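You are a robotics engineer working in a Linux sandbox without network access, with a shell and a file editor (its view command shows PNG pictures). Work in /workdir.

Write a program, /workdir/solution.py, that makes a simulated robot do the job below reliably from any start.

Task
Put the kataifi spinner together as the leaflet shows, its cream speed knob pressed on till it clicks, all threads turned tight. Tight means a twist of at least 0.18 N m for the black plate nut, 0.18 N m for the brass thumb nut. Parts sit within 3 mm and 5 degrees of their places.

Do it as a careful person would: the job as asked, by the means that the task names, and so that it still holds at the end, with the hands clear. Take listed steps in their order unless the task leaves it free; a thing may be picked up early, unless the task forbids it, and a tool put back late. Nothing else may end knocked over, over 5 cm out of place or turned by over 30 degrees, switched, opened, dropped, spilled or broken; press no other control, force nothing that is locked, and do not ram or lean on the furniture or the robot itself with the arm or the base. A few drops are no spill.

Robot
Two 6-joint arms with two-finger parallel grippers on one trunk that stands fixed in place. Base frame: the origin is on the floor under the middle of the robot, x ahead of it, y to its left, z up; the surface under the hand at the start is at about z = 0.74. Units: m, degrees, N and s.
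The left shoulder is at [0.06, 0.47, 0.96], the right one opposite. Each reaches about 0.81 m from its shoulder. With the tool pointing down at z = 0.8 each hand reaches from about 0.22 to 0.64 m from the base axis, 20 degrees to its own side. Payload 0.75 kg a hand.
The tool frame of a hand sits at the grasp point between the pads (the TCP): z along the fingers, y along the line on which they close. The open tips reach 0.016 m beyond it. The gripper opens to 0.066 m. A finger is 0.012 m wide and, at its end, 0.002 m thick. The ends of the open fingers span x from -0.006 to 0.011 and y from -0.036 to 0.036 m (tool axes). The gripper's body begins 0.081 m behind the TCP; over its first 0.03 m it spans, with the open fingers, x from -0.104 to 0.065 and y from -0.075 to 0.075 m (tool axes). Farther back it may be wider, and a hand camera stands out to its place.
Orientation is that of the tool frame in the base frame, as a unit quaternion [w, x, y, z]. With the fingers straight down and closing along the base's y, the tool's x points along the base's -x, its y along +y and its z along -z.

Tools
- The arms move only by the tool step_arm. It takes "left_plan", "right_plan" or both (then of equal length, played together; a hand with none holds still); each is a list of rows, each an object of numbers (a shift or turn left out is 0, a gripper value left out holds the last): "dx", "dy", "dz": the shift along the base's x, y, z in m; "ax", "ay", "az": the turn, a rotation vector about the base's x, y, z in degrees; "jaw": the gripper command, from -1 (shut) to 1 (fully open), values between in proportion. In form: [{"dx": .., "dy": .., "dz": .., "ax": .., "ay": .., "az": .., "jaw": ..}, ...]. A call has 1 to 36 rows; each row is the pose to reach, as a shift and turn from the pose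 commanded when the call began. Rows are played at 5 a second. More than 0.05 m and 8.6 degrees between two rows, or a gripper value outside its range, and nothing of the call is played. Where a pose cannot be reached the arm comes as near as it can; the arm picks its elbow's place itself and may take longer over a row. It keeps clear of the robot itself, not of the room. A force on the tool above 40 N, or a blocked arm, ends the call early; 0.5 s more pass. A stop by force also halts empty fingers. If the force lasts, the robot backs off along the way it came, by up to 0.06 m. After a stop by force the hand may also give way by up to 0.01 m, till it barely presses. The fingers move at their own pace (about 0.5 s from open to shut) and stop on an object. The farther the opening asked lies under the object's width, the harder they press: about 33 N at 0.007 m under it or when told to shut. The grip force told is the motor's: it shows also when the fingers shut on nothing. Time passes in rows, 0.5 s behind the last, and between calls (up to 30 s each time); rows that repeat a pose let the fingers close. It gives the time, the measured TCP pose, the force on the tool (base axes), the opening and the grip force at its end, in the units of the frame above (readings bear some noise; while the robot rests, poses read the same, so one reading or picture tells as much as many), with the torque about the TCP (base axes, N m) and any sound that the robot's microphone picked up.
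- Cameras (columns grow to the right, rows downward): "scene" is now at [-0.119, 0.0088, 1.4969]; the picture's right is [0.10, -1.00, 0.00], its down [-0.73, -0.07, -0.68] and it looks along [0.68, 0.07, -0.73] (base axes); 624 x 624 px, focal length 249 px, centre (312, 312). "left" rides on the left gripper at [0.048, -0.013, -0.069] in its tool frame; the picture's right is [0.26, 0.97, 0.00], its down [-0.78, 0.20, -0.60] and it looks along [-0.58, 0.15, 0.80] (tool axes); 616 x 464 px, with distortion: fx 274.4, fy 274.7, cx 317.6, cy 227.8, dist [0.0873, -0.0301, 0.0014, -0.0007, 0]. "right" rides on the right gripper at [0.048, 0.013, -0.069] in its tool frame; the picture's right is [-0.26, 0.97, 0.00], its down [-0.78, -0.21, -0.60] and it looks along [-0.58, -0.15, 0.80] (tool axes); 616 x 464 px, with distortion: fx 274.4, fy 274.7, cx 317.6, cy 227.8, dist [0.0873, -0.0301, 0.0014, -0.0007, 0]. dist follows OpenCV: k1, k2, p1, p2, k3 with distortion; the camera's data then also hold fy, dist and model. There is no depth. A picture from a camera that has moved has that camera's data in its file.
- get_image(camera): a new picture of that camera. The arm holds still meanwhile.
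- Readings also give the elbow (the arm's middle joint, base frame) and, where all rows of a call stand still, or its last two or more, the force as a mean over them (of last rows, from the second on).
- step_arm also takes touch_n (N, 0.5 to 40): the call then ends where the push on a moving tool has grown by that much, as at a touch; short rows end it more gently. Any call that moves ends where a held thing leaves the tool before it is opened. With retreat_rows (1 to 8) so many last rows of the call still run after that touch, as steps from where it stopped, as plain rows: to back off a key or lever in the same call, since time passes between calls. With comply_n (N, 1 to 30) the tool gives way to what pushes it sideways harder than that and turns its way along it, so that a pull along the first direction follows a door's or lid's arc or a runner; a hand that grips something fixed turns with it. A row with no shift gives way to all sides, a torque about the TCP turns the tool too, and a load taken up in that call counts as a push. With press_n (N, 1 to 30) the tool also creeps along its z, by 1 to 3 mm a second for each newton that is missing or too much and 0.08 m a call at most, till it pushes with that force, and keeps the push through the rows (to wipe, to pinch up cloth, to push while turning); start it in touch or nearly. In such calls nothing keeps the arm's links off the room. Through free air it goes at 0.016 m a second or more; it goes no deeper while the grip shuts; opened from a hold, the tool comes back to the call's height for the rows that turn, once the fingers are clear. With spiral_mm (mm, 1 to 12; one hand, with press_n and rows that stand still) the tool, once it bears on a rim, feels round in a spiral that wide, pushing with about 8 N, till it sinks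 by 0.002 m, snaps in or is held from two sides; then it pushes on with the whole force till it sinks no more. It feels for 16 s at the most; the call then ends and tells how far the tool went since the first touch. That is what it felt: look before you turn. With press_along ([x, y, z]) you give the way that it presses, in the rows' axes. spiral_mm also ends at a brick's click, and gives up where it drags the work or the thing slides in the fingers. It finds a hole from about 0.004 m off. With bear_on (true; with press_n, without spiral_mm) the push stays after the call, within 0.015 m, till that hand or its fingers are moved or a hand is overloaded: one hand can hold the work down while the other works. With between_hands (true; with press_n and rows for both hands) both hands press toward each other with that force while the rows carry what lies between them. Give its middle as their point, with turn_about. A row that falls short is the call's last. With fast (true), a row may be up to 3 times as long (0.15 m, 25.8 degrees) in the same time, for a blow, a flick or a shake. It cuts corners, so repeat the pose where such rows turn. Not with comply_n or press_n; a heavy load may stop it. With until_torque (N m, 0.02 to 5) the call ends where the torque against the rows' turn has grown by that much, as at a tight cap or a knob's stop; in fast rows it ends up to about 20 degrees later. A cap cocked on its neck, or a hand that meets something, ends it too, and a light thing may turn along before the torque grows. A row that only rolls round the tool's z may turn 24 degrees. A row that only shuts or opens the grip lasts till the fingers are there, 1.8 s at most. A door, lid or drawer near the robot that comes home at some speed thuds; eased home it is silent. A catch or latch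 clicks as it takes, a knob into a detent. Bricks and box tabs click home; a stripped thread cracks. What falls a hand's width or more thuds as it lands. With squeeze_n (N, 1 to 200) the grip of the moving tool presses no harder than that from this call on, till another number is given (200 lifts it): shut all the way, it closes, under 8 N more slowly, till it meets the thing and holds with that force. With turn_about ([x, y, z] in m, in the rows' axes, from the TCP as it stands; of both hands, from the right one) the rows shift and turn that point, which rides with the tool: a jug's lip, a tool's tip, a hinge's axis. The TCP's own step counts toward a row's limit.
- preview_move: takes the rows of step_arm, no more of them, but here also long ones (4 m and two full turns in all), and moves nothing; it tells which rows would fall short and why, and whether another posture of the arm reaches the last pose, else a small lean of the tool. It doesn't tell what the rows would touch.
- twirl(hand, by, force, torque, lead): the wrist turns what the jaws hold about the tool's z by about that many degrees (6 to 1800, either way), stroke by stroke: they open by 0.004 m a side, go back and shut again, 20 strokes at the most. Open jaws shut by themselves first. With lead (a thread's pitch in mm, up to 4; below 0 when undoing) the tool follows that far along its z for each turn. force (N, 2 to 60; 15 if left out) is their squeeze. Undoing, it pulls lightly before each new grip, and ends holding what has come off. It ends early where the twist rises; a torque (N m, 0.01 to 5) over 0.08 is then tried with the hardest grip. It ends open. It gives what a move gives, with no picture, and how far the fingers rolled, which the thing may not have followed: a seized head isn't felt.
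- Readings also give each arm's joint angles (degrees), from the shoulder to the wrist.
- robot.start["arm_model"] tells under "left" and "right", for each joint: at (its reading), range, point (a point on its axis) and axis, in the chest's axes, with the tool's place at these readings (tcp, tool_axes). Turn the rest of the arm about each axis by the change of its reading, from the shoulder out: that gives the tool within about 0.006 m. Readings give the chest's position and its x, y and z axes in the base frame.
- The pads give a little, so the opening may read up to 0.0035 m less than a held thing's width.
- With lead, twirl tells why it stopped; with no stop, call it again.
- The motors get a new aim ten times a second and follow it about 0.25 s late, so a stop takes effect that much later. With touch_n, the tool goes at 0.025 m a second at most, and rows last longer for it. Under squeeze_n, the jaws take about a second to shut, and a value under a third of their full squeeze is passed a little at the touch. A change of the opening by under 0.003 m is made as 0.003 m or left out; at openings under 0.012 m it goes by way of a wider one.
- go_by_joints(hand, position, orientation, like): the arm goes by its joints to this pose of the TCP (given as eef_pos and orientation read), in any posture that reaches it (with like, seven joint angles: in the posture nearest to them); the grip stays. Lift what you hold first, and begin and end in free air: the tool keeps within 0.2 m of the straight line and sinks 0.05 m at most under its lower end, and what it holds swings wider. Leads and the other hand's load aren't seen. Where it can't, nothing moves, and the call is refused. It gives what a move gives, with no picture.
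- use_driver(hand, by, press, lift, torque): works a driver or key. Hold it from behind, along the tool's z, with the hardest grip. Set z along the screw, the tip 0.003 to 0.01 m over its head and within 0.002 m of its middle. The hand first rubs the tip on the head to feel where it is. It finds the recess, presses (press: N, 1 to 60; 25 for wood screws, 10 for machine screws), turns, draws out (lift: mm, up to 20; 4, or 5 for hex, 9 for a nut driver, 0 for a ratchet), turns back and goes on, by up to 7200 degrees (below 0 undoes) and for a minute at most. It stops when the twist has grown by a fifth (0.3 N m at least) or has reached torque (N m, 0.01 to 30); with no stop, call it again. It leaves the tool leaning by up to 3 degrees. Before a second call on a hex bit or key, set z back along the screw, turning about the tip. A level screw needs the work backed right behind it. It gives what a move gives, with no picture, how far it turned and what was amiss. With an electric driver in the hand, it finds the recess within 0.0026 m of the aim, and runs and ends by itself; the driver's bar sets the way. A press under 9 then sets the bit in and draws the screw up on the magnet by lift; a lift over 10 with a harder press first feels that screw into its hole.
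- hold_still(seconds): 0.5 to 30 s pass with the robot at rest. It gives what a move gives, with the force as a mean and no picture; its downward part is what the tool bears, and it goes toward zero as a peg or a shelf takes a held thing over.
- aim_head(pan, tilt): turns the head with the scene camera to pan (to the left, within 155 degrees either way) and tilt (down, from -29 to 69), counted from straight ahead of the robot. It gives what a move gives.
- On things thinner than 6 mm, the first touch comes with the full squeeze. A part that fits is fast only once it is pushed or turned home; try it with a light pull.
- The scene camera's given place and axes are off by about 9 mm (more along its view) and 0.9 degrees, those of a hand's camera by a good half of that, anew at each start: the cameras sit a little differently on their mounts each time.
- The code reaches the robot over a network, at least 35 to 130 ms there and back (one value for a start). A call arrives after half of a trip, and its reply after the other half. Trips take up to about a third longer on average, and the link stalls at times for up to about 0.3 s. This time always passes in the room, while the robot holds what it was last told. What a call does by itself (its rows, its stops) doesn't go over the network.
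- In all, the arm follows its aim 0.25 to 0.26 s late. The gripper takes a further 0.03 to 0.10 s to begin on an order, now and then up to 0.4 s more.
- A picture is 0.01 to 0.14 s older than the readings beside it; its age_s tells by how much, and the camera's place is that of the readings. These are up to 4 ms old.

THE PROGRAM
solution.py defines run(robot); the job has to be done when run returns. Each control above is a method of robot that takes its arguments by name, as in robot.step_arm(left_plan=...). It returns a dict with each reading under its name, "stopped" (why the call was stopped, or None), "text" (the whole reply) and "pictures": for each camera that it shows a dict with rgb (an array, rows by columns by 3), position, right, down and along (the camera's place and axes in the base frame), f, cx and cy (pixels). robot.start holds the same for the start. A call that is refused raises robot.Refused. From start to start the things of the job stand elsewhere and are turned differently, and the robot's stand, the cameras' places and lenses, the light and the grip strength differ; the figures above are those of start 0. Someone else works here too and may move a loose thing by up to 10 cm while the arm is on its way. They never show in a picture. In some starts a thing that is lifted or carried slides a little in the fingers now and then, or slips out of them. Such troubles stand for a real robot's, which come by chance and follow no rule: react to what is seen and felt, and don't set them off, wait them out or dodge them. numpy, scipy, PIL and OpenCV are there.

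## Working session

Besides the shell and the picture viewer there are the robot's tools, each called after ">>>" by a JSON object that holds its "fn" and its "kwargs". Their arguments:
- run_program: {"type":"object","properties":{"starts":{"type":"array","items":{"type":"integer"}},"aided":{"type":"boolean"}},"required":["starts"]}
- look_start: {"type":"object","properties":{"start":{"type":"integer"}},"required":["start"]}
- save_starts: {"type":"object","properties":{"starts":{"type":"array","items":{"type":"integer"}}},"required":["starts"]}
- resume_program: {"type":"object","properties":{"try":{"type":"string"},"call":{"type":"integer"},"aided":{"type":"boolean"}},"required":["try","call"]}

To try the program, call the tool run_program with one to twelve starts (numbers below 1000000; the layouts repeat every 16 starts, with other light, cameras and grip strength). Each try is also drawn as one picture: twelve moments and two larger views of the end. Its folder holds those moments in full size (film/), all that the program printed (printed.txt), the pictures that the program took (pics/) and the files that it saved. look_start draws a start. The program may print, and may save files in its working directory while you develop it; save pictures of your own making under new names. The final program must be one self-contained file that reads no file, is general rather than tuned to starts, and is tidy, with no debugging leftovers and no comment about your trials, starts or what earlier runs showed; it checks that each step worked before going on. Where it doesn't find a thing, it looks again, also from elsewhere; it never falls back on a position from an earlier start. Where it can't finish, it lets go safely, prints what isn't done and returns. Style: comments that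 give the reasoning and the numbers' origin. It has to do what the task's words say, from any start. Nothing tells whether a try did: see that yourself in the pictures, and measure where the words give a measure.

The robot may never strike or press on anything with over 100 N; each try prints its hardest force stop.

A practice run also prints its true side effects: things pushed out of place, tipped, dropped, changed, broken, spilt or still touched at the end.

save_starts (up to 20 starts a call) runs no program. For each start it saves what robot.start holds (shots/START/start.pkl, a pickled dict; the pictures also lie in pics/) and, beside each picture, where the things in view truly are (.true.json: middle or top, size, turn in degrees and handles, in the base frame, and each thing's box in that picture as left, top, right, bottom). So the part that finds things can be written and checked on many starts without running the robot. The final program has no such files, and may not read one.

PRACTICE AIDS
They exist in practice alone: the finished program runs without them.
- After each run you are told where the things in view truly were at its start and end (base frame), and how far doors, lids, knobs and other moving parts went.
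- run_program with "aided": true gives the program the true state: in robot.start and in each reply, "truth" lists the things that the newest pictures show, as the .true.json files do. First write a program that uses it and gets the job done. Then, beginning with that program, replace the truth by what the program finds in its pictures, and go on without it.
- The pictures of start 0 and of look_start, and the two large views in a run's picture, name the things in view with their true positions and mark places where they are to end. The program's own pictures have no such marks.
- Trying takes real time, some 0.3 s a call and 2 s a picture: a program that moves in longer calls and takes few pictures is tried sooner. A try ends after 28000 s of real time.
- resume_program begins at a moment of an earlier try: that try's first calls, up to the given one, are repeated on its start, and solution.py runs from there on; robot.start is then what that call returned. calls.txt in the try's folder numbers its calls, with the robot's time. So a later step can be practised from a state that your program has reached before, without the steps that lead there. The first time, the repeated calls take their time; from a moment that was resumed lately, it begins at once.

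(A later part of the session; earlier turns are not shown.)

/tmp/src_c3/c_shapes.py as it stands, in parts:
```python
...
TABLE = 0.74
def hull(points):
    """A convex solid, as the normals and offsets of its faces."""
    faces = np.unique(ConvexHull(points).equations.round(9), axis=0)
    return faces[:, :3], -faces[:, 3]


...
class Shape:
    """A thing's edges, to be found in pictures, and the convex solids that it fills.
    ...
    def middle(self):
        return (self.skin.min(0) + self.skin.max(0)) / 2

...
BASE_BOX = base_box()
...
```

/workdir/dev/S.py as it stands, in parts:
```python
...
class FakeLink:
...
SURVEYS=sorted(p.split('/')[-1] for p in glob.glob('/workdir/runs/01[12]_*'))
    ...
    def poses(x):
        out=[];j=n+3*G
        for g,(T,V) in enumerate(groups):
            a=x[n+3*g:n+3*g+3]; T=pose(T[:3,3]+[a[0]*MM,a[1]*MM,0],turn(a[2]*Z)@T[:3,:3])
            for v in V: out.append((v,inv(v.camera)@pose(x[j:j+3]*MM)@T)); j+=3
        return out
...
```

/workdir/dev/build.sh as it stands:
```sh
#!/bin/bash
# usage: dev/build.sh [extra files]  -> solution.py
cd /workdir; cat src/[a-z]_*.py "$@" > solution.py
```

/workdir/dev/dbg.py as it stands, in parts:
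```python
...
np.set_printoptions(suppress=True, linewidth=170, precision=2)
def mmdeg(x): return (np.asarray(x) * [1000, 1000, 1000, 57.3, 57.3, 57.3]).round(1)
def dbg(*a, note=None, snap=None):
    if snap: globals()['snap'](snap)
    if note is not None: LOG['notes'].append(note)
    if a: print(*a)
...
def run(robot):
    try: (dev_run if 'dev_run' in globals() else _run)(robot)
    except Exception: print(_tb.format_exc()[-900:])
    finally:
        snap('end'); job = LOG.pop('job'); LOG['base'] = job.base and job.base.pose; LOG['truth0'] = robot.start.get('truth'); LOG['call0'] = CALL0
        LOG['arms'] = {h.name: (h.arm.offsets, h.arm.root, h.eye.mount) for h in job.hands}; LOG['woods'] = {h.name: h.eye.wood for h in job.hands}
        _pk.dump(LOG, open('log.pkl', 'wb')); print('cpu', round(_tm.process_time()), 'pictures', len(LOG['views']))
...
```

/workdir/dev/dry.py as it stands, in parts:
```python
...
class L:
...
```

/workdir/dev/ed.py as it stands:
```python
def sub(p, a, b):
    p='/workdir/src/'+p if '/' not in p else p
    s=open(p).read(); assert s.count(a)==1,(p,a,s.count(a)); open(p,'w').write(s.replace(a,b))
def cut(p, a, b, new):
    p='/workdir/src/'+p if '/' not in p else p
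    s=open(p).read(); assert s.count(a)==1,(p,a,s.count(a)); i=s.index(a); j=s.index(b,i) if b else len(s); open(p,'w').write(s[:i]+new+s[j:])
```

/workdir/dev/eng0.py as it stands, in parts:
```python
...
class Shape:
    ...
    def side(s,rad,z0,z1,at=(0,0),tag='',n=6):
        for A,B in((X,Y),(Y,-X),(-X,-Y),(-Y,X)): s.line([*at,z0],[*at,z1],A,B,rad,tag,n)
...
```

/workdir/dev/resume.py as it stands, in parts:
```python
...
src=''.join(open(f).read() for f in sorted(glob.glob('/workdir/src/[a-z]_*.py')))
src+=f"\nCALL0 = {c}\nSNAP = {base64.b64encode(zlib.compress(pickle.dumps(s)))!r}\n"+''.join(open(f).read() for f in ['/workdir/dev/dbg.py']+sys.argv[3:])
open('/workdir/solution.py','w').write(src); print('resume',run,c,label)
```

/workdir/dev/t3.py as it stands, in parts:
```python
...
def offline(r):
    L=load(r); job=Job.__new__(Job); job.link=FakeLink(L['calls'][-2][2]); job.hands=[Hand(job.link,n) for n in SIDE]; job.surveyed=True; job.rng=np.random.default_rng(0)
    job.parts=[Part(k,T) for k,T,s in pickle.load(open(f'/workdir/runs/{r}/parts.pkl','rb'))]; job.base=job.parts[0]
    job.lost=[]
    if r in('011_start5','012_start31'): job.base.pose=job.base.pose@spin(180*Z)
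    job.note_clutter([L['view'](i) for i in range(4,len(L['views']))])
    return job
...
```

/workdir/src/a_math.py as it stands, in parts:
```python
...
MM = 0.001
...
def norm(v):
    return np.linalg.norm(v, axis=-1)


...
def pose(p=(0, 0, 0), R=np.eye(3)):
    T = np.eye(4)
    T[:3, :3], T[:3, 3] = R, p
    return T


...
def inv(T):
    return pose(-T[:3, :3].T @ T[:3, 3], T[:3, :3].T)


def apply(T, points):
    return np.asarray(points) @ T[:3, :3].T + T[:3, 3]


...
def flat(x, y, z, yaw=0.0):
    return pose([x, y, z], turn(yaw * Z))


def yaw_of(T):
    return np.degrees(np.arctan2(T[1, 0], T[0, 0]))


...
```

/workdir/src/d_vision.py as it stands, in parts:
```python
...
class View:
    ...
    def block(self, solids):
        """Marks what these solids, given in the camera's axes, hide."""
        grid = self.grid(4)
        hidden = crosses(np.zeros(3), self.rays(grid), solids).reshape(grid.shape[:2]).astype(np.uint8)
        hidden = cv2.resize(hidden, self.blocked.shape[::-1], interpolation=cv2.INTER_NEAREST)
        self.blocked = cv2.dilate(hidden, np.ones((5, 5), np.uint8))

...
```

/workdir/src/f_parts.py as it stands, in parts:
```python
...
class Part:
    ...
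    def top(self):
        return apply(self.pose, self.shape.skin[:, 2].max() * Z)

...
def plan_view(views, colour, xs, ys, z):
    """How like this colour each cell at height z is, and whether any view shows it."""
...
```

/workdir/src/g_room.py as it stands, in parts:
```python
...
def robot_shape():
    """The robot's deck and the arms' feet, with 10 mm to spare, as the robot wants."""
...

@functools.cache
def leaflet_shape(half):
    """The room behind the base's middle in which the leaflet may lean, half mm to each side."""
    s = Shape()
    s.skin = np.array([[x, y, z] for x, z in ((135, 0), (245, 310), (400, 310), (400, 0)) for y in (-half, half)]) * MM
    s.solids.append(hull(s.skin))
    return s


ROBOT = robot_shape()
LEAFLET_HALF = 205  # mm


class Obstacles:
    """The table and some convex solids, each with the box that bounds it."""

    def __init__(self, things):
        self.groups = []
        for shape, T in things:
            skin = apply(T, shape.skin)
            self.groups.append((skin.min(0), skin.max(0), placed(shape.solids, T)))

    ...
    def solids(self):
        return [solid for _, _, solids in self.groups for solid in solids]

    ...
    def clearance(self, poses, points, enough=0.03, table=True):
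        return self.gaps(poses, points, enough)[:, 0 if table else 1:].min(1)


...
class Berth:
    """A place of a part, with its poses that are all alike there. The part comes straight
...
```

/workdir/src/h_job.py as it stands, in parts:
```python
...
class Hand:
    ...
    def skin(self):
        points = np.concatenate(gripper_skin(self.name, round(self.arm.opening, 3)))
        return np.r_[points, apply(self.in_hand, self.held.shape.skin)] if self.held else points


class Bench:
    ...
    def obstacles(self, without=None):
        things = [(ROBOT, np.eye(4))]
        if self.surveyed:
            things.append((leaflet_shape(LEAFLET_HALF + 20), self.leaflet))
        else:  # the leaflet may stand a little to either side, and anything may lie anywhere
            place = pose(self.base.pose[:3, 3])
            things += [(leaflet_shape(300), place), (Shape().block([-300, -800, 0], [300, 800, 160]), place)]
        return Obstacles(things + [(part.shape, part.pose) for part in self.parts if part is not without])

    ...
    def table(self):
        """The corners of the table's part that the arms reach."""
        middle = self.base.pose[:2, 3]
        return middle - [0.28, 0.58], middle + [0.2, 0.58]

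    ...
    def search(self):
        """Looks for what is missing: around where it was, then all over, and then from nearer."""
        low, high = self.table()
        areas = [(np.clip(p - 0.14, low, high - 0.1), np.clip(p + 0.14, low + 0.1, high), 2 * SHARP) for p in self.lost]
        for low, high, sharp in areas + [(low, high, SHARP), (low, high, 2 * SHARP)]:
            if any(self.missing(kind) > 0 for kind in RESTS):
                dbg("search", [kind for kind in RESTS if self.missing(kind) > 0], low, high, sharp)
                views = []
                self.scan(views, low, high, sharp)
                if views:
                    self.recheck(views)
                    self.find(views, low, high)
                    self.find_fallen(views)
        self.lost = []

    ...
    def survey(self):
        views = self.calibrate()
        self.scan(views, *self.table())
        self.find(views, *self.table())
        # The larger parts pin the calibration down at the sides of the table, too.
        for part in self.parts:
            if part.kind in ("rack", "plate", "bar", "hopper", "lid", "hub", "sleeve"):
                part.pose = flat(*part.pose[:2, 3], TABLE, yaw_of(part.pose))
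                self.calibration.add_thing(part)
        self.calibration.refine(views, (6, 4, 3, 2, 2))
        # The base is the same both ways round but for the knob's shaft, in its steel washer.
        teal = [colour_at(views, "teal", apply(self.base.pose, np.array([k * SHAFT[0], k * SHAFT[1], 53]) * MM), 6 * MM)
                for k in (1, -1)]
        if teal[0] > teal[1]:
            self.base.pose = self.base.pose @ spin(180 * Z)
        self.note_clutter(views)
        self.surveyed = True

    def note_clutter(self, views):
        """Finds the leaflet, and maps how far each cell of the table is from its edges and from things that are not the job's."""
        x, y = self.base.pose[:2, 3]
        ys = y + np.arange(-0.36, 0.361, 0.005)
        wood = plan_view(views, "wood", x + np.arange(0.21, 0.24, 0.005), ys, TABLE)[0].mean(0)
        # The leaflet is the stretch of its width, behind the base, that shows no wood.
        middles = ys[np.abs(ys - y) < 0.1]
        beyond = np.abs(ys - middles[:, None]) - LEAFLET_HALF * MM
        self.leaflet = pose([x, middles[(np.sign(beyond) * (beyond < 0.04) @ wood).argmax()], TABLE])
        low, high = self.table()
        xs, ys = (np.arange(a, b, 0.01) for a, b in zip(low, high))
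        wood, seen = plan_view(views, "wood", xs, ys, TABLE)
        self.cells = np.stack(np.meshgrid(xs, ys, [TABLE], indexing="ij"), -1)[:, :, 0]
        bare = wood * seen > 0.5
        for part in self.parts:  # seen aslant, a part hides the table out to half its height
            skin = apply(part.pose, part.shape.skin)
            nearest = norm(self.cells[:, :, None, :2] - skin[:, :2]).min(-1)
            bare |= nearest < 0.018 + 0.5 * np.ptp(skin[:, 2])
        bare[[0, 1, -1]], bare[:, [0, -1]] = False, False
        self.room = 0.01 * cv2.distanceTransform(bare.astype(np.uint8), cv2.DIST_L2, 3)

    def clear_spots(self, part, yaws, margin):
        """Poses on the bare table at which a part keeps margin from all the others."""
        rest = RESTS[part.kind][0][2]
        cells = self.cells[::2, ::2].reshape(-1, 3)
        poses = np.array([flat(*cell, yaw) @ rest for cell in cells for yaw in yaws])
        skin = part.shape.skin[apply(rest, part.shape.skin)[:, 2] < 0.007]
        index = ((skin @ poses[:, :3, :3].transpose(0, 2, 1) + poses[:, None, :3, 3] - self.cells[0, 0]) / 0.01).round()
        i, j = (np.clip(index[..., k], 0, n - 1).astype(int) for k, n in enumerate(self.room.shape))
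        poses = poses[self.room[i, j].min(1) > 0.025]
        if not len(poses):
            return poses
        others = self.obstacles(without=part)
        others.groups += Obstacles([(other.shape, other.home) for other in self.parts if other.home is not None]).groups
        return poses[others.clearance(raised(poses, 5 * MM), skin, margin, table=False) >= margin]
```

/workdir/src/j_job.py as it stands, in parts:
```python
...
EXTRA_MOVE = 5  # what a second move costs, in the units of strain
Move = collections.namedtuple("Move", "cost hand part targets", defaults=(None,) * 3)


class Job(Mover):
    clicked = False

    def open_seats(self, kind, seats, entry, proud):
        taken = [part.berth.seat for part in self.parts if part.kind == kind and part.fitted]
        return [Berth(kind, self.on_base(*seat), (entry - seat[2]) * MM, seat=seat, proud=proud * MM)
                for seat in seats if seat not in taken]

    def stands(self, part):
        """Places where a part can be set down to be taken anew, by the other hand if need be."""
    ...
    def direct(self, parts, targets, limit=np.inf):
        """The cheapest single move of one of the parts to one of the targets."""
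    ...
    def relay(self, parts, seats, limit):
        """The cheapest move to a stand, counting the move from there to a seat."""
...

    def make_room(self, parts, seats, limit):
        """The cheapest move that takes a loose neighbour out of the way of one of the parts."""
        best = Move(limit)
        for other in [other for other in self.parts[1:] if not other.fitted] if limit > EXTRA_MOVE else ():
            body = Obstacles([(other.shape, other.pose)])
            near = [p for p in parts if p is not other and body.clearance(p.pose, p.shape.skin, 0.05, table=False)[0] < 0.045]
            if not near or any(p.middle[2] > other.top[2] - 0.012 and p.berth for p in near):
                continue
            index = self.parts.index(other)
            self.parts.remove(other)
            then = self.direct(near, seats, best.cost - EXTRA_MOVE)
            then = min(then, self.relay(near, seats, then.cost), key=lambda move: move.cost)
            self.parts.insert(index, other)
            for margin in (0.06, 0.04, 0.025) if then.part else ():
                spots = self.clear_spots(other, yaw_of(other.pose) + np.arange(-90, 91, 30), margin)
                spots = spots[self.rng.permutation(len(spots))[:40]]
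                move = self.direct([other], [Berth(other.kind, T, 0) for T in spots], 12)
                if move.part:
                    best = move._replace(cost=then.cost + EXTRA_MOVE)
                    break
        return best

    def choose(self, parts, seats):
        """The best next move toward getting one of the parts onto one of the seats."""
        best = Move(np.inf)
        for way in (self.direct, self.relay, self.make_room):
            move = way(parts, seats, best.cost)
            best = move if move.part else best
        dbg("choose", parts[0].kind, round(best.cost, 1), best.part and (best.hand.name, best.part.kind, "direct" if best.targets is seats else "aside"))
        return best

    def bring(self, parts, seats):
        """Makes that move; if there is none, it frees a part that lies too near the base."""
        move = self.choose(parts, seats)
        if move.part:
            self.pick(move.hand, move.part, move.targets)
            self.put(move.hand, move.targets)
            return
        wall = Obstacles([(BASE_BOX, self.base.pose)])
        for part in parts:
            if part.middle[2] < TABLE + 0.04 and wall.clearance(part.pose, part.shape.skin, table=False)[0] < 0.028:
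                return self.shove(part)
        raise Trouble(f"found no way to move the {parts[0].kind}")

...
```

View /workdir/v/a.png

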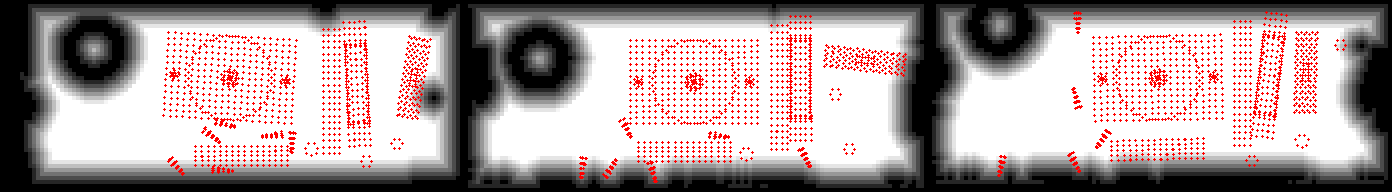

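```bash
cd /workdir/dev; python - <<'E'
from ed import *
sub('h_job.py','''        low, high = self.table()
        xs, ys = (np.arange(a, b, 0.01) for a, b in zip(low, high))
''','''        low, high = self.table()
        xs, ys = (np.arange(a, b, 0.01) for a, b in zip(low - 0.06, high + 0.08))
''')
sub('h_job.py','''            skin = apply(part.pose, part.shape.skin)
            nearest = norm(self.cells[:, :, None, :2] - skin[:, :2]).min(-1)
            bare |= nearest < 0.018 + 0.5 * np.ptp(skin[:, 2])
''','''            skin = apply(part.pose, part.shape.skin)
            N, d = hull(skin[:, :2])
            bare |= (self.cells[..., :2] @ N.T - d).max(-1) < 0.015 + 0.5 * np.ptp(skin[:, 2])
''')
sub('c_shapes.py',"return faces[:, :3], -faces[:, 3]","return faces[:, :-1], -faces[:, -1]")
sub('h_job.py',"poses = poses[self.room[i, j].min(1) > 0.025]","poses = poses[self.room[i, j].min(1) > min(margin + 0.005, 0.025)]")
sub('h_job.py',"        bare = wood * seen > 0.5\n","        bare = (wood * seen > 0.5) & (self.cells[..., 0] > low[0])\n")
cut('j_job.py','    def make_room(','    def choose(','''    def put_aside(self, other, parts):
        """A move that takes a part well away from the given ones: onto the table, or else onto a stand."""
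        if any(part.middle[2] > other.top[2] - 0.012 and distance(part, other) < 3 * MM for part in self.parts[1:] if part is not other):
            return Move(np.inf)  # something lies on it
        wanted = Obstacles([(part.shape, part.pose) for part in parts])
        for margin in (0.06, 0.04, 0.025, 0.01, None):
            if margin:
                spots = self.clear_spots(other, yaw_of(other.pose) + np.r_[-90:91:30, -8, 8], margin)
                berths = [Berth(other.kind, T, 0) for T in spots[self.rng.permutation(len(spots))[:150]]]
            else:
                berths = self.stands(other) if other.kind != "rack" else []
            berths = [berth for berth in berths if wanted.clearance(berth.pose, other.shape.skin, 0.05, False)[0] > NEAR]
            move = self.direct([other], berths, 12)
            if move.part:
                break
        return move

    def make_room(self, parts, seats, limit):
        """The cheapest move that takes a loose neighbour out of the way of one of the parts."""
        best, others = Move(limit), [other for other in self.parts[1:] if not other.fitted]
        for other in others if limit > EXTRA_MOVE else ():
            near = [part for part in parts if part is not other and distance(part, other) < NEAR]
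            if near:
                index = self.parts.index(other)
                self.parts.remove(other)
                then = self.direct(near, seats, best.cost - EXTRA_MOVE)
                then = min(then, self.relay(near, seats, then.cost), key=lambda move: move.cost)
                self.parts.insert(index, other)
                # If no one neighbour is to blame, any is taken away, for several may be.
                if then.part or best.cost == np.inf:
                    move = self.put_aside(other, near)
                    if move.part:
                        best = move._replace(cost=min(then.cost, 100) + EXTRA_MOVE)
        return best

''')
sub('j_job.py','Move = collections','NEAR = 0.035  # the room that a finger needs beside a part, with a tall neighbour\nMove = collections')
sub('j_job.py','class Job(Mover):','''def distance(a, b):
    """The gap between two parts, up to 0.05 m."""
    return min(Obstacles([(p.shape, p.pose)]).clearance(q.pose, q.shape.skin, 0.05, False)[0] for p, q in ((a, b), (b, a)))


class Job(Mover):''')
sub('j_job.py','''        wall = Obstacles([(BASE_BOX, self.base.pose)])
        for part in parts:
            if part.middle[2] < TABLE + 0.04 and wall.clearance(part.pose, part.shape.skin, table=False)[0] < 0.028:
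''','''        for part in parts:
            if part.middle[2] < TABLE + 0.04 and distance(part, self.base) < NEAR:
''')
E
export OMP_NUM_THREADS=1; (timeout 570 python dry.py 2 0 1 3 4 5 6 7 > /tmp/d0.txt 2>&1 &  timeout 570 python dry.py 8 9 10 11 12 13 14 > /tmp/d1.txt 2>&1; wait); cat /tmp/d0.txt /tmp/d1.txt | cut -c1-300
```

```text
2 5 huL | plL | plL tighten:R120 | slL slL slR | hoR baR | noL noR noL raL noL noR shove:R0.03 noL raL | hoR | thR tighten:R240 thR thL tighten:L240 | liR | knR knL | sim 1277 cpu 68
0 0 huL | plL | plL tighten:L140 | slL slL | baR baL | noL noL noL noL raL noL noL raL | hoR hoL | thR tighten:R100 thR thL tighten:L240 | liR liL | knR | sim 1207 cpu 38
1 10 huL | plL | plL tighten:L90 | slL slL slR | baR | noR noL noL noL noR raL noR raL | hoR hoL | thR tighten:R190 thR thL tighten:L240 | liR | knR | sim 1176 cpu 29
3 17 huL | plL | plL tighten:L160 | slL slL | baR baL | noL noL noL noR noL raL noL raL | hoR hoL | thR tighten:R90 thR thL tighten:L240 | liR liL | knR | sim 1196 cpu 36
4 18 huL | plL | plL tighten:L240 | slL slL | baR baL | noL noR noL noL raL noL noL raL | hoR hoL | thR tighten:R100 thR thL tighten:L240 | liR liL | knR | sim 1232 cpu 43
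5 19 huR | plL plR | plR tighten:R150 | slL slL slR | baR | noL noL noR noR noR raL noR raL | hoR | thR tighten:R240 thR thL tighten:L100 | liR | knR | sim 1218 cpu 28
6 20 huL | plL | plL tighten:L110 | slL slL slR | baR | noL noR noR noR raL noL noL raL | hoR | thR tighten:R130 thR thL tighten:L210 | liR liL | knR | sim 1188 cpu 33
7 22 huL huR | plL plR | plL plR tighten:R240 | slL slR | baR | noL noR noR noL raR noR noR raR | hoR | thR tighten:R240 thR tighten:L80 | liR | knR | sim 1210 cpu 52
8 23 huR | plL | plL tighten:R240 | slL slL slR | hoR noR shove:R0.03 baR | noR noL noR noL hoL raR noR noR raR | hoL hoR | thR tighten:R240 thR tighten:L100 | liR | knR | sim 1289 cpu 122
9 24 huL | plL | plL tighten:L140 | slL slL | hoR thR shove:R0.03 baR baL | noL noL noR noL raL noL shove:L0.03 <found no way to move the nozzle> <found no way to move the nozzle> <found no way to move the nozzle> <found no way to move the nozzle> <found no way to move the nozzle> <found no way to m
  File "/workdir/dev/dry.py", line 65, in <module>
    have=sum(p.kind==step[0] for p in job.parts); job.do_step((step[0],step[1][:have])+step[2:]); OUT.append('|')
                                                  ~~~~~~~~~~~^^^^^^^^^^^^^^^^^^^^^^^^^^^^^^^^^^^
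  File "/workdir/src/j_job.py", line 265, in do_step
    if not self.advance(*step):
           ~~~~~~~~~~~~^^^^^^^
  File "/workdir/src/j_job.py", line 246, in advance
    self.bring(self.loose(kind), seats)
    ~~~~~~~~~~^^^^^^^^^^^^^^^^^^^^^^^^^
  File "/workdir/src/j_job.py", line 141, in bring
    raise Trouble(f"found no way to move the {parts[0].kind}")
S.Trouble: found no way to move the nozzle
 sim 775 cpu 71
10 25 huL | plL | plL tighten:L140 | slL slL | hoR baR baL | noL noL noL noL noL raL noL raL | hoR hoL | thR tighten:R90 thR thL tighten:L240 | liR liL | knR | sim 1229 cpu 32
11 27 huR | plL plR | plL tighten:R160 | slL slL slR | baR | noR noR noL raL noR noR noR raL | hoR | thR tighten:R240 thR thL tighten:L90 | liR | knR | sim 1194 cpu 48
12 28 huL huR | plL plR | plL plR tighten:R160 | slL slL slR | baR | noR noL noR noR raL noR noR raL | hoR | thR tighten:R240 thR thL tighten:L80 | liR | knR | sim 1307 cpu 52
13 29 huL | plL | plL tighten:R170 | slL slL slR | baR | noL noL noL noL raL noR noR raL | hoR | thR tighten:R240 thR thL tighten:L240 | liR | knR | sim 1150 cpu 42
14 31 huL | plL | plL tighten:R80 | slL slL slR | baR | noR noR noL noL noR raL noL raL | hoR | thR tighten:R130 thR thL tighten:L130 | liR | knR knL | sim 1200 cpu 39
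```

```bash
cd /workdir/dev; python - <<'E'
from ed import *
cut('g_room.py','@functools.cache\ndef leaflet_shape','class Obstacles','''def leaflet_shape(half):
    """The room that the leaning leaflet takes behind its foot, half mm to each side."""
    s = Shape()
    s.skin = np.array([[x, y, z] for x, z in ((0, 0), (105, 310), (260, 310), (260, 0)) for y in (-half, half)]) * MM
    s.solids.append(hull(s.skin))
    return s


LEAFLET_HALF = 205
ROBOT, LEAFLET = robot_shape(), leaflet_shape(LEAFLET_HALF + 15)


''')
sub('h_job.py','''            things.append((leaflet_shape(LEAFLET_HALF + 20), self.leaflet))
        else:  # the leaflet may stand a little to either side, and anything may lie anywhere
            place = pose(self.base.pose[:3, 3])
            things += [(leaflet_shape(300), place), (Shape().block([-300, -800, 0], [300, 800, 160]), place)]
''','''            things.append((LEAFLET, self.leaflet))
        else:  # the leaflet stands somewhere close behind the base, and anything may lie anywhere
            place = pose(self.base.pose[:3, 3])
            things.append((leaflet_shape(300), pose(0.135 * X) @ place))
            things.append((Shape().block([-300, -800, 0], [300, 800, 160]), place))
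''')
cut('h_job.py','    def note_clutter(self','        low, high = self.table()\n        xs, ys = (np.arange(a, b, 0.01)','''    def find_leaflet(self, views):
        """The leaflet's foot: the stretch of its width, behind the base, at which the wood ends."""
        x, y = self.base.pose[:2, 3]
        xs, ys = x + np.arange(0.11, 0.27, 0.005), y + np.arange(-0.36, 0.36, 0.005)
        wood = plan_view(views, "wood", xs, ys, TABLE)[0]
        cells = np.stack(np.meshgrid(xs, ys, [TABLE], indexing="ij"), -1)[:, :, 0]

        def contrast(T):
            behind, aside, _ = np.moveaxis(apply(inv(T), cells), -1, 0)
            outside = np.maximum(-behind, np.abs(aside) - LEAFLET_HALF * MM)
            return wood[(outside > 0) & (outside < 0.015) & (behind < 0.04)].mean() - wood[(outside < 0) & (behind < 0.04)].mean()

        feet = [flat(x + a, y + b, TABLE, yaw) for a in np.arange(0.13, 0.22, 0.008)
                for b in np.arange(-0.1, 0.101, 0.01) for yaw in range(-9, 10, 3)]
        self.leaflet = pose(-0.01 * X) @ max(feet, key=contrast)  # with 10 mm to spare

    def note_clutter(self, views):
        """Maps how far each cell of the table is from its edges and from things that are not the job's."""
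''')
sub('h_job.py','        self.note_clutter(views)\n','        self.find_leaflet(views)\n        self.note_clutter(views)\n')
sub('/workdir/dev/t3.py',"    job.note_clutter([L['view'](i) for i in range(4,len(L['views']))])","    V=[L['view'](i) for i in range(4,len(L['views']))]; job.note_clutter(V); job.find_leaflet(V)")
E
cat > /tmp/p.py <<'E'
import sys; sys.path.insert(0,'/workdir/dev')
from S import *
import t3
for r in SURVEYS:
    j=t3.offline(r); print(r[9:],((j.leaflet-j.base.pose)[:2,3]/MM).round(),round(yaw_of(j.leaflet)),end=' | ')
E
export OMP_NUM_THREADS=1; (python /tmp/p.py > /tmp/d0.txt &  timeout 570 python dry.py 9 > /tmp/d1.txt 2>&1; wait); cat /tmp/d0.txt /tmp/d1.txt | cut -c1-600
```

```text
0 [152.  -0.] 6 | 10 [184.  10.] -6 | 5 [160. -70.] 0 | 17 [176. -10.] 3 | 18 [192.  10.] 0 | 19 [152.  70.] 0 | 20 [160. -70.] 6 | 22 [152. -40.] 3 | 23 [176.  10.] -6 | 24 [184. -10.] -3 | 25 [136. -10.] -3 | 27 [168. -50.] -6 | 28 [136. 100.] 3 | 29 [176. -20.] 0 | 31 [160. -20.] 0 | 9 24 huL | plL | plL tighten:L140 | slL slL | hoR thR shove:R0.03 baR baL | noL noL noR noL noL noL raL noL raL | hoR hoL | thR tighten:R100 thR thL tighten:L240 | liR liL | knR | sim 1358 cpu 52
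```

```bash
cd /workdir/dev; python - <<'E'
from ed import *
sub('h_job.py','np.arange(-0.1, 0.101, 0.01) for yaw','np.arange(-0.12, 0.121, 0.01) for yaw')
sub('h_job.py','y + np.arange(-0.36, 0.36, 0.005)','y + np.arange(-0.37, 0.37, 0.005)')
p='/workdir/dev/dbg.py'
sub(p,"def mmdeg","_print, _out = print, open('dbg.txt', 'w')\ndef print(*a):\n    _print(*a, file=_out, flush=True)\n    if a and str(a[0]).startswith(('TROUBLE', 'Traceback', 'cpu', 'Not done', 'Done')): _print(*[str(x)[-300:] for x in a])\ndef mmdeg")
sub(p,"print(_tb.format_exc()[-900:])","print('Traceback', _tb.format_exc()[-1500:])")
E
cd ..; dev/build.sh dev/dbg.py
```

```text
(no output)
```

>>> {"fn": "run_program", "kwargs": {"starts": [0,5,7,12], "aided": true}}

```text
start 0: the program ran to its end; ended at 2549 s after 1464 calls; force stops 3, the hardest at 41 N; side effects: none; picture: runs/022_start0/film.png
truly, at the start (base frame, m): spinner base middle [0.529, 0.078, 0.815], turned -91.0 degrees; black drive hub middle [0.455, 0.285, 0.747], turned -165.0 degrees; copper hot plate middle [0.605, 0.478, 0.751], turned -58.0 degrees; spacer sleeve middle [0.371, 0.412, 0.771], turned 9.0 degrees; spacer sleeve middle [0.315, 0.268, 0.771], turned -144.0 degrees; brass nozzle middle [0.378, 0.272, 0.745], turned -7.0 degrees; brass nozzle middle [0.292, 0.445, 0.746], turned -168.0 degrees; brass nozzle middle [0.38, 0.174, 0.746], turned -171.0 degrees; brass nozzle middle [0.403, 0.348, 0.746], turned -87.0 degrees; brass nozzle middle [0.381, 0.112, 0.746], turned 23.0 degrees; brass nozzle middle [0.287, 0.08, 0.746], turned -125.0 degrees; nozzle bar middle [0.476, -0.137, 0.745], turned -4.0 degrees; white batter hopper middle [0.496, -0.22, 0.768], turned 2.0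 degrees; hopper lid middle [0.49, -0.295, 0.754], turned 0.0 degrees; black plate nut middle [0.388, 0.524, 0.749], turned -156.0 degrees; brass thumb nut middle [0.412, -0.373, 0.752], turned -113.0 degrees
truly, at the end (base frame, m): spinner base middle [0.528, 0.079, 0.815], turned -92.0 degrees; copper hot plate middle [0.528, 0.079, 0.815], turned -97.0 degrees; spacer sleeve middle [0.524, -0.061, 0.821], turned -130.0 degrees; spacer sleeve middle [0.532, 0.219, 0.821], turned -70.0 degrees; brass nozzle middle [0.525, -0.006, 0.852], turned 57.0 degrees; nozzle bar middle [0.528, 0.079, 0.857], turned 88.0 degrees; white batter hopper middle [0.527, 0.08, 0.89], turned 88.0 degrees; hopper lid middle [0.528, 0.079, 0.926], turned 88.0 degrees; brass thumb nut middle [0.524, -0.061, 0.888], turned -6.0 degrees; brass thumb nut middle [0.532, 0.219, 0.888], turned -157.0 degrees; cream speed knob middle [0.452, -0.044, 0.802], turned 3.0 degrees; nozzle holder middle [0.334, 0.099, 0.759], turned -90.0 degrees; leaflet middle [0.788, 0.082, 0.873], turned -84.0 degrees
TROUBLE the plate nut is not yet down and tight
TROUBLE the plate nut is not yet down and tight
TROUBLE the knob has not clicked home
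TROUBLE the knob has not clicked home
TROUBLE the knob has not clicked home
TROUBLE the knob has not clicked home
TROUBLE the knob has not clicked home
TROUBLE the knob has not clicked home
TROUBLE the knob has not clicked home
TROUBLE the knob has not clicked home
TROUBLE the knob has not clicked home
TROUBLE the knob has not clicked home
TROUBLE the knob has not clicked home
Traceback nfinished[0])
    ~~~~~~~~~~~^^^^^^^^^^^^^^^
  File "solution.py", line 2183, in finish
    self.press_home(hand, part)
    ~~~~~~~~~~~~~~~^^^^^^^^^^^^
  File "solution.py", line 2170, in press_home
    raise Trouble("the knob has not clicked home")
<run_path>.Trouble: the knob has not clicked home

cpu 81 pictures 191

start 5: the program ran to its end; ended at 3972 s after 2481 calls; force stops 0; side effects: ks rack was pushed out of place; picture: runs/022_start5/film.png
truly, at the start (base frame, m): spinner base middle [0.48, -0.021, 0.815], turned 86.0 degrees; black drive hub middle [0.296, 0.182, 0.747], turned -111.0 degrees; copper hot plate middle [0.553, 0.318, 0.751], turned 56.0 degrees; spacer sleeve middle [0.304, 0.363, 0.771], turned -85.0 degrees; spacer sleeve middle [0.374, 0.309, 0.771], turned -141.0 degrees; brass nozzle middle [0.335, -0.126, 0.745], turned -165.0 degrees; brass nozzle middle [0.318, -0.175, 0.746], turned 86.0 degrees; brass nozzle middle [0.259, 0.113, 0.746], turned 131.0 degrees; brass nozzle middle [0.364, -0.009, 0.745], turned 175.0 degrees; brass nozzle middle [0.334, 0.025, 0.745], turned 133.0 degrees; brass nozzle middle [0.249, -0.002, 0.746], turned 176.0 degrees; nozzle bar middle [0.445, -0.275, 0.745], turned 0.0 degrees; white batter hopper middle [0.464, -0.34, 0.768], turned 2.0 degrees; hopper lid middle [0.48,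 -0.479, 0.754], turned 171.0 degrees; black plate nut middle [0.262, 0.293, 0.749], turned -60.0 degrees; brass thumb nut middle [0.315, -0.437, 0.752], turned -124.0 degrees
truly, at the end (base frame, m): spinner base middle [0.48, -0.021, 0.815], turned 86.0 degrees; copper hot plate middle [0.48, -0.021, 0.815], turned 86.0 degrees; spacer sleeve middle [0.471, -0.16, 0.821], turned 4.0 degrees; spacer sleeve middle [0.489, 0.119, 0.821], turned -23.0 degrees; brass nozzle middle [0.479, -0.057, 0.852], turned -41.0 degrees; brass nozzle middle [0.474, -0.106, 0.852], turned -171.0 degrees; brass nozzle middle [0.484, 0.04, 0.852], turned 41.0 degrees; brass nozzle middle [0.467, 0.053, 0.815], turned -77.0 degrees; brass nozzle middle [0.486, 0.066, 0.852], turned 133.0 degrees; brass nozzle middle [0.483, 0.015, 0.852], turned 37.0 degrees; nozzle bar middle [0.48, -0.02, 0.857], turned 86.0 degrees; white batter hopper middle [0.558, -0.38, 0.768], turned -6.0 degrees; hopper lid middle [0.48, -0.479, 0.754], turned 171.0 degrees; black plate nut middle [0.48, -0.021, 0.835], turned 98.0 degrees; brass thumb nut middle [0.315, -0.437, 0.752], turned -124.0 degrees; brass thumb nut middle [0.27, -0.362, 0.752], turned 70.0 degrees
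TROUBLE the plate nut is not yet down and tight
TROUBLE the plate nut is not yet down and tight
TROUBLE the nozzle is not on its seat
TROUBLE the nozzle had not gone home
TROUBLE no grip for the nozzle
TROUBLE the nozzle is not where it was
TROUBLE the nozzle is not where it was
TROUBLE cannot find the nozzle
TROUBLE cannot find the nozzle
TROUBLE cannot find the nozzle
TROUBLE cannot find the nozzle
TROUBLE cannot find the nozzle
TROUBLE cannot find the nozzle
Traceback ine 2239, in run
    job.do_step(step)
    ~~~~~~~~~~~^^^^^^
  File "solution.py", line 2217, in do_step
    if not self.advance(*step):
           ~~~~~~~~~~~~^^^^^^^
  File "solution.py", line 2194, in advance
    raise Trouble(f"cannot find the {kind}")
<run_path>.Trouble: cannot find the nozzle

cpu 293 pictures 632

start 7: the program ran to its end; ended at 2132 s after 1197 calls; force stops 0; side effects: ks rack was pushed out of place; picture: runs/022_start7/film.png
truly, at the start (base frame, m): spinner base middle [0.51, -0.124, 0.815], turned -90.0 degrees; black drive hub middle [0.372, 0.126, 0.747], turned -56.0 degrees; copper hot plate middle [0.566, 0.262, 0.751], turned -70.0 degrees; spacer sleeve middle [0.374, 0.312, 0.771], turned -118.0 degrees; spacer sleeve middle [0.378, 0.402, 0.771], turned -127.0 degrees; brass nozzle middle [0.393, 0.045, 0.746], turned 129.0 degrees; brass nozzle middle [0.295, 0.155, 0.746], turned 83.0 degrees; brass nozzle middle [0.293, 0.084, 0.746], turned -123.0 degrees; brass nozzle middle [0.374, -0.187, 0.746], turned 174.0 degrees; brass nozzle middle [0.284, -0.021, 0.745], turned 104.0 degrees; brass nozzle middle [0.32, -0.403, 0.746], turned 116.0 degrees; nozzle bar middle [0.495, -0.325, 0.745], turned 0.0 degrees; white batter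 hopper middle [0.519, -0.392, 0.768], turned 1.0 degrees; hopper lid middle [0.564, -0.551, 0.754], turned 83.0 degrees; black plate nut middle [0.337, 0.217, 0.749], turned -100.0 degrees; brass thumb nut middle [0.479, -0.478, 0.752], turned -36.0 degrees
truly, at the end (base frame, m): spinner base middle [0.51, -0.124, 0.815], turned -90.0 degrees; copper hot plate middle [0.51, -0.124, 0.815], turned -93.0 degrees; spacer sleeve middle [0.51, -0.264, 0.821], turned -124.0 degrees; spacer sleeve middle [0.51, 0.016, 0.821], turned -63.0 degrees; brass nozzle middle [0.51, -0.061, 0.852], turned -146.0 degrees; brass nozzle middle [0.508, -0.088, 0.852], turned 46.0 degrees; brass nozzle middle [0.595, -0.069, 0.813], turned -60.0 degrees; brass nozzle middle [0.51, -0.209, 0.852], turned -163.0 degrees; brass nozzle middle [0.51, -0.184, 0.852], turned 48.0 degrees; brass nozzle middle [0.51, -0.036, 0.852], turned 135.0 degrees; nozzle bar middle [0.509, -0.123, 0.857], turned 90.0 degrees; white batter hopper middle [0.291, -0.585, 0.768], turned 91.0 degrees; hopper lid middle [0.564, -0.551, 0.754], turned 83.0 degrees; black plate nut middle [0.51, -0.124, 0.835], turned 125.0 degrees; brass thumb nut middle [0.479, -0.478, 0.752], turned -36.0 degrees; brass thumb nut middle [0.342, -0.512, 0.752], turned 50.0 degrees
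TROUBLE cannot take the plate to its place
TROUBLE the plate nut is not yet down and tight
TROUBLE the plate nut is not yet down and tight
TROUBLE the nozzle is not on its seat
TROUBLE the nozzle had not gone home
TROUBLE found no way to move the nozzle
TROUBLE found no way to move the nozzle
TROUBLE found no way to move the nozzle
TROUBLE found no way to move the nozzle
TROUBLE found no way to move the nozzle
TROUBLE found no way to move the nozzle
TROUBLE found no way to move the nozzle
TROUBLE found no way to move the nozzle
TROUBLE found no way to move the nozzle
Traceback ~~~~~~~~~~~^^^^^^^
  File "solution.py", line 2198, in advance
    self.bring(self.loose(kind), seats)
    ~~~~~~~~~~^^^^^^^^^^^^^^^^^^^^^^^^^
  File "solution.py", line 2093, in bring
    raise Trouble(f"found no way to move the {parts[0].kind}")
<run_path>.Trouble: found no way to move the nozzle

cpu 160 pictures 235

start 12: the program ran to its end; ended at 632 s after 372 calls; force stops 5, the hardest at 40 N; side effects: ks plate is still touched; picture: runs/022_start12/film.png
truly, at the start (base frame, m): spinner base middle [0.529, -0.113, 0.815], turned -94.0 degrees; black drive hub middle [0.383, 0.161, 0.747], turned -147.0 degrees; copper hot plate middle [0.539, 0.196, 0.751], turned -89.0 degrees; spacer sleeve middle [0.557, 0.36, 0.771], turned 54.0 degrees; spacer sleeve middle [0.417, 0.356, 0.771], turned -48.0 degrees; brass nozzle middle [0.295, 0.194, 0.745], turned 94.0 degrees; brass nozzle middle [0.381, -0.025, 0.745], turned 111.0 degrees; brass nozzle middle [0.335, 0.079, 0.746], turned -42.0 degrees; brass nozzle middle [0.372, -0.135, 0.746], turned -180.0 degrees; brass nozzle middle [0.381, -0.218, 0.745], turned -12.0 degrees; brass nozzle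 middle [0.327, -0.219, 0.768], turned -86.0 degrees; nozzle bar middle [0.488, -0.33, 0.745], turned 0.0 degrees; white batter hopper middle [0.554, -0.424, 0.768], turned -1.0 degrees; hopper lid middle [0.522, -0.515, 0.754], turned -12.0 degrees; black plate nut middle [0.312, 0.239, 0.749], turned -135.0 degrees; brass thumb nut middle [0.373, -0.573, 0.752], turned -58.0 degrees
truly, at the end (base frame, m): spinner base middle [0.512, -0.122, 0.815], turned -87.0 degrees; black drive hub middle [0.513, -0.123, 0.797], turned -175.0 degrees; copper hot plate middle [0.503, 0.016, 0.887], turned 173.0 degrees; spacer sleeve middle [0.557, 0.36, 0.771], turned 54.0 degrees; spacer sleeve middle [0.417, 0.356, 0.771], turned -48.0 degrees; brass nozzle middle [0.295, 0.194, 0.745], turned 94.0 degrees; brass nozzle middle [0.335, 0.079, 0.746], turned -42.0 degrees; brass nozzle middle [0.381, -0.218, 0.745], turned -12.0 degrees; nozzle bar middle [0.488, -0.33, 0.745], turned 0.0 degrees; white batter hopper middle [0.554, -0.424, 0.768], turned -1.0 degrees; hopper lid middle [0.522, -0.515, 0.754], turned -12.0 degrees; black plate nut middle [0.312, 0.239, 0.749], turned -135.0 degrees; brass thumb nut middle [0.373, -0.573, 0.752], turned -58.0 degrees; cream speed knob middle [0.347, -0.426, 0.75], turned -161.0 degrees; nozzle holder middle [0.335, -0.1, 0.759], turned -90.0 degrees; leaflet middle [0.771, -0.013, 0.873], turned -87.0 degrees
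TROUBLE stopped in row 8 (right hand): the force on the tool passed its limit at 40 N (the readings are from after the stop); the commanded pose is now the measured one
TROUBLE stopped in row 8 (right hand): the force on the tool passed its limit at 40 N (the readings are from after the stop); the commanded pose is now the measured one
TROUBLE stopped in row 8 (right hand): the force on the tool passed its limit at 40 N (the readings are from after the stop); the commanded pose is now the measured one
TROUBLE stopped in row 9 (right hand): the force on the tool passed its limit at 40 N (the readings are from after the stop); the commanded pose is now the measured one
TROUBLE stopped in row 10 (right hand): the force on the tool passed its limit at 40 N (the readings are from after the stop); the commanded pose is now the measured one
TROUBLE cannot take the plate to its place
TROUBLE cannot take the plate to its place
TROUBLE cannot take the plate to its place
TROUBLE cannot take the plate to its place
TROUBLE cannot take the plate to its place
TROUBLE cannot take the plate to its place
Traceback ion.py", line 1852, in put
    berth, place, opening = self.carry(hand, targets)
                            ~~~~~~~~~~^^^^^^^^^^^^^^^
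  File "solution.py", line 1822, in carry
    raise Trouble(f"cannot take the {hand.held.kind} to its place")
<run_path>.Trouble: cannot take the plate to its place

cpu 52 pictures 94
```

```bash
cd /workdir; ls; ls runs | tail -20; wc -l src/*.py
```

```text
dev
pics
runs
shots
solution.py
src
start0
v
012_start29
012_start31
013_start20
013_start28
014_start0
014_start3
014_start5
015_start0
016_start0
017_start0
018_start0
019_start0
020_start0
021_start0
021_start10
021_start2
022_start0
022_start12
022_start5
022_start7
    88 src/a_math.py
   249 src/b_arm.py
   245 src/c_shapes.py
   234 src/d_vision.py
   143 src/e_calib.py
   171 src/f_parts.py
   257 src/g_room.py
   288 src/h_job.py
   277 src/i_job.py
   288 src/j_job.py
  2240 total
```

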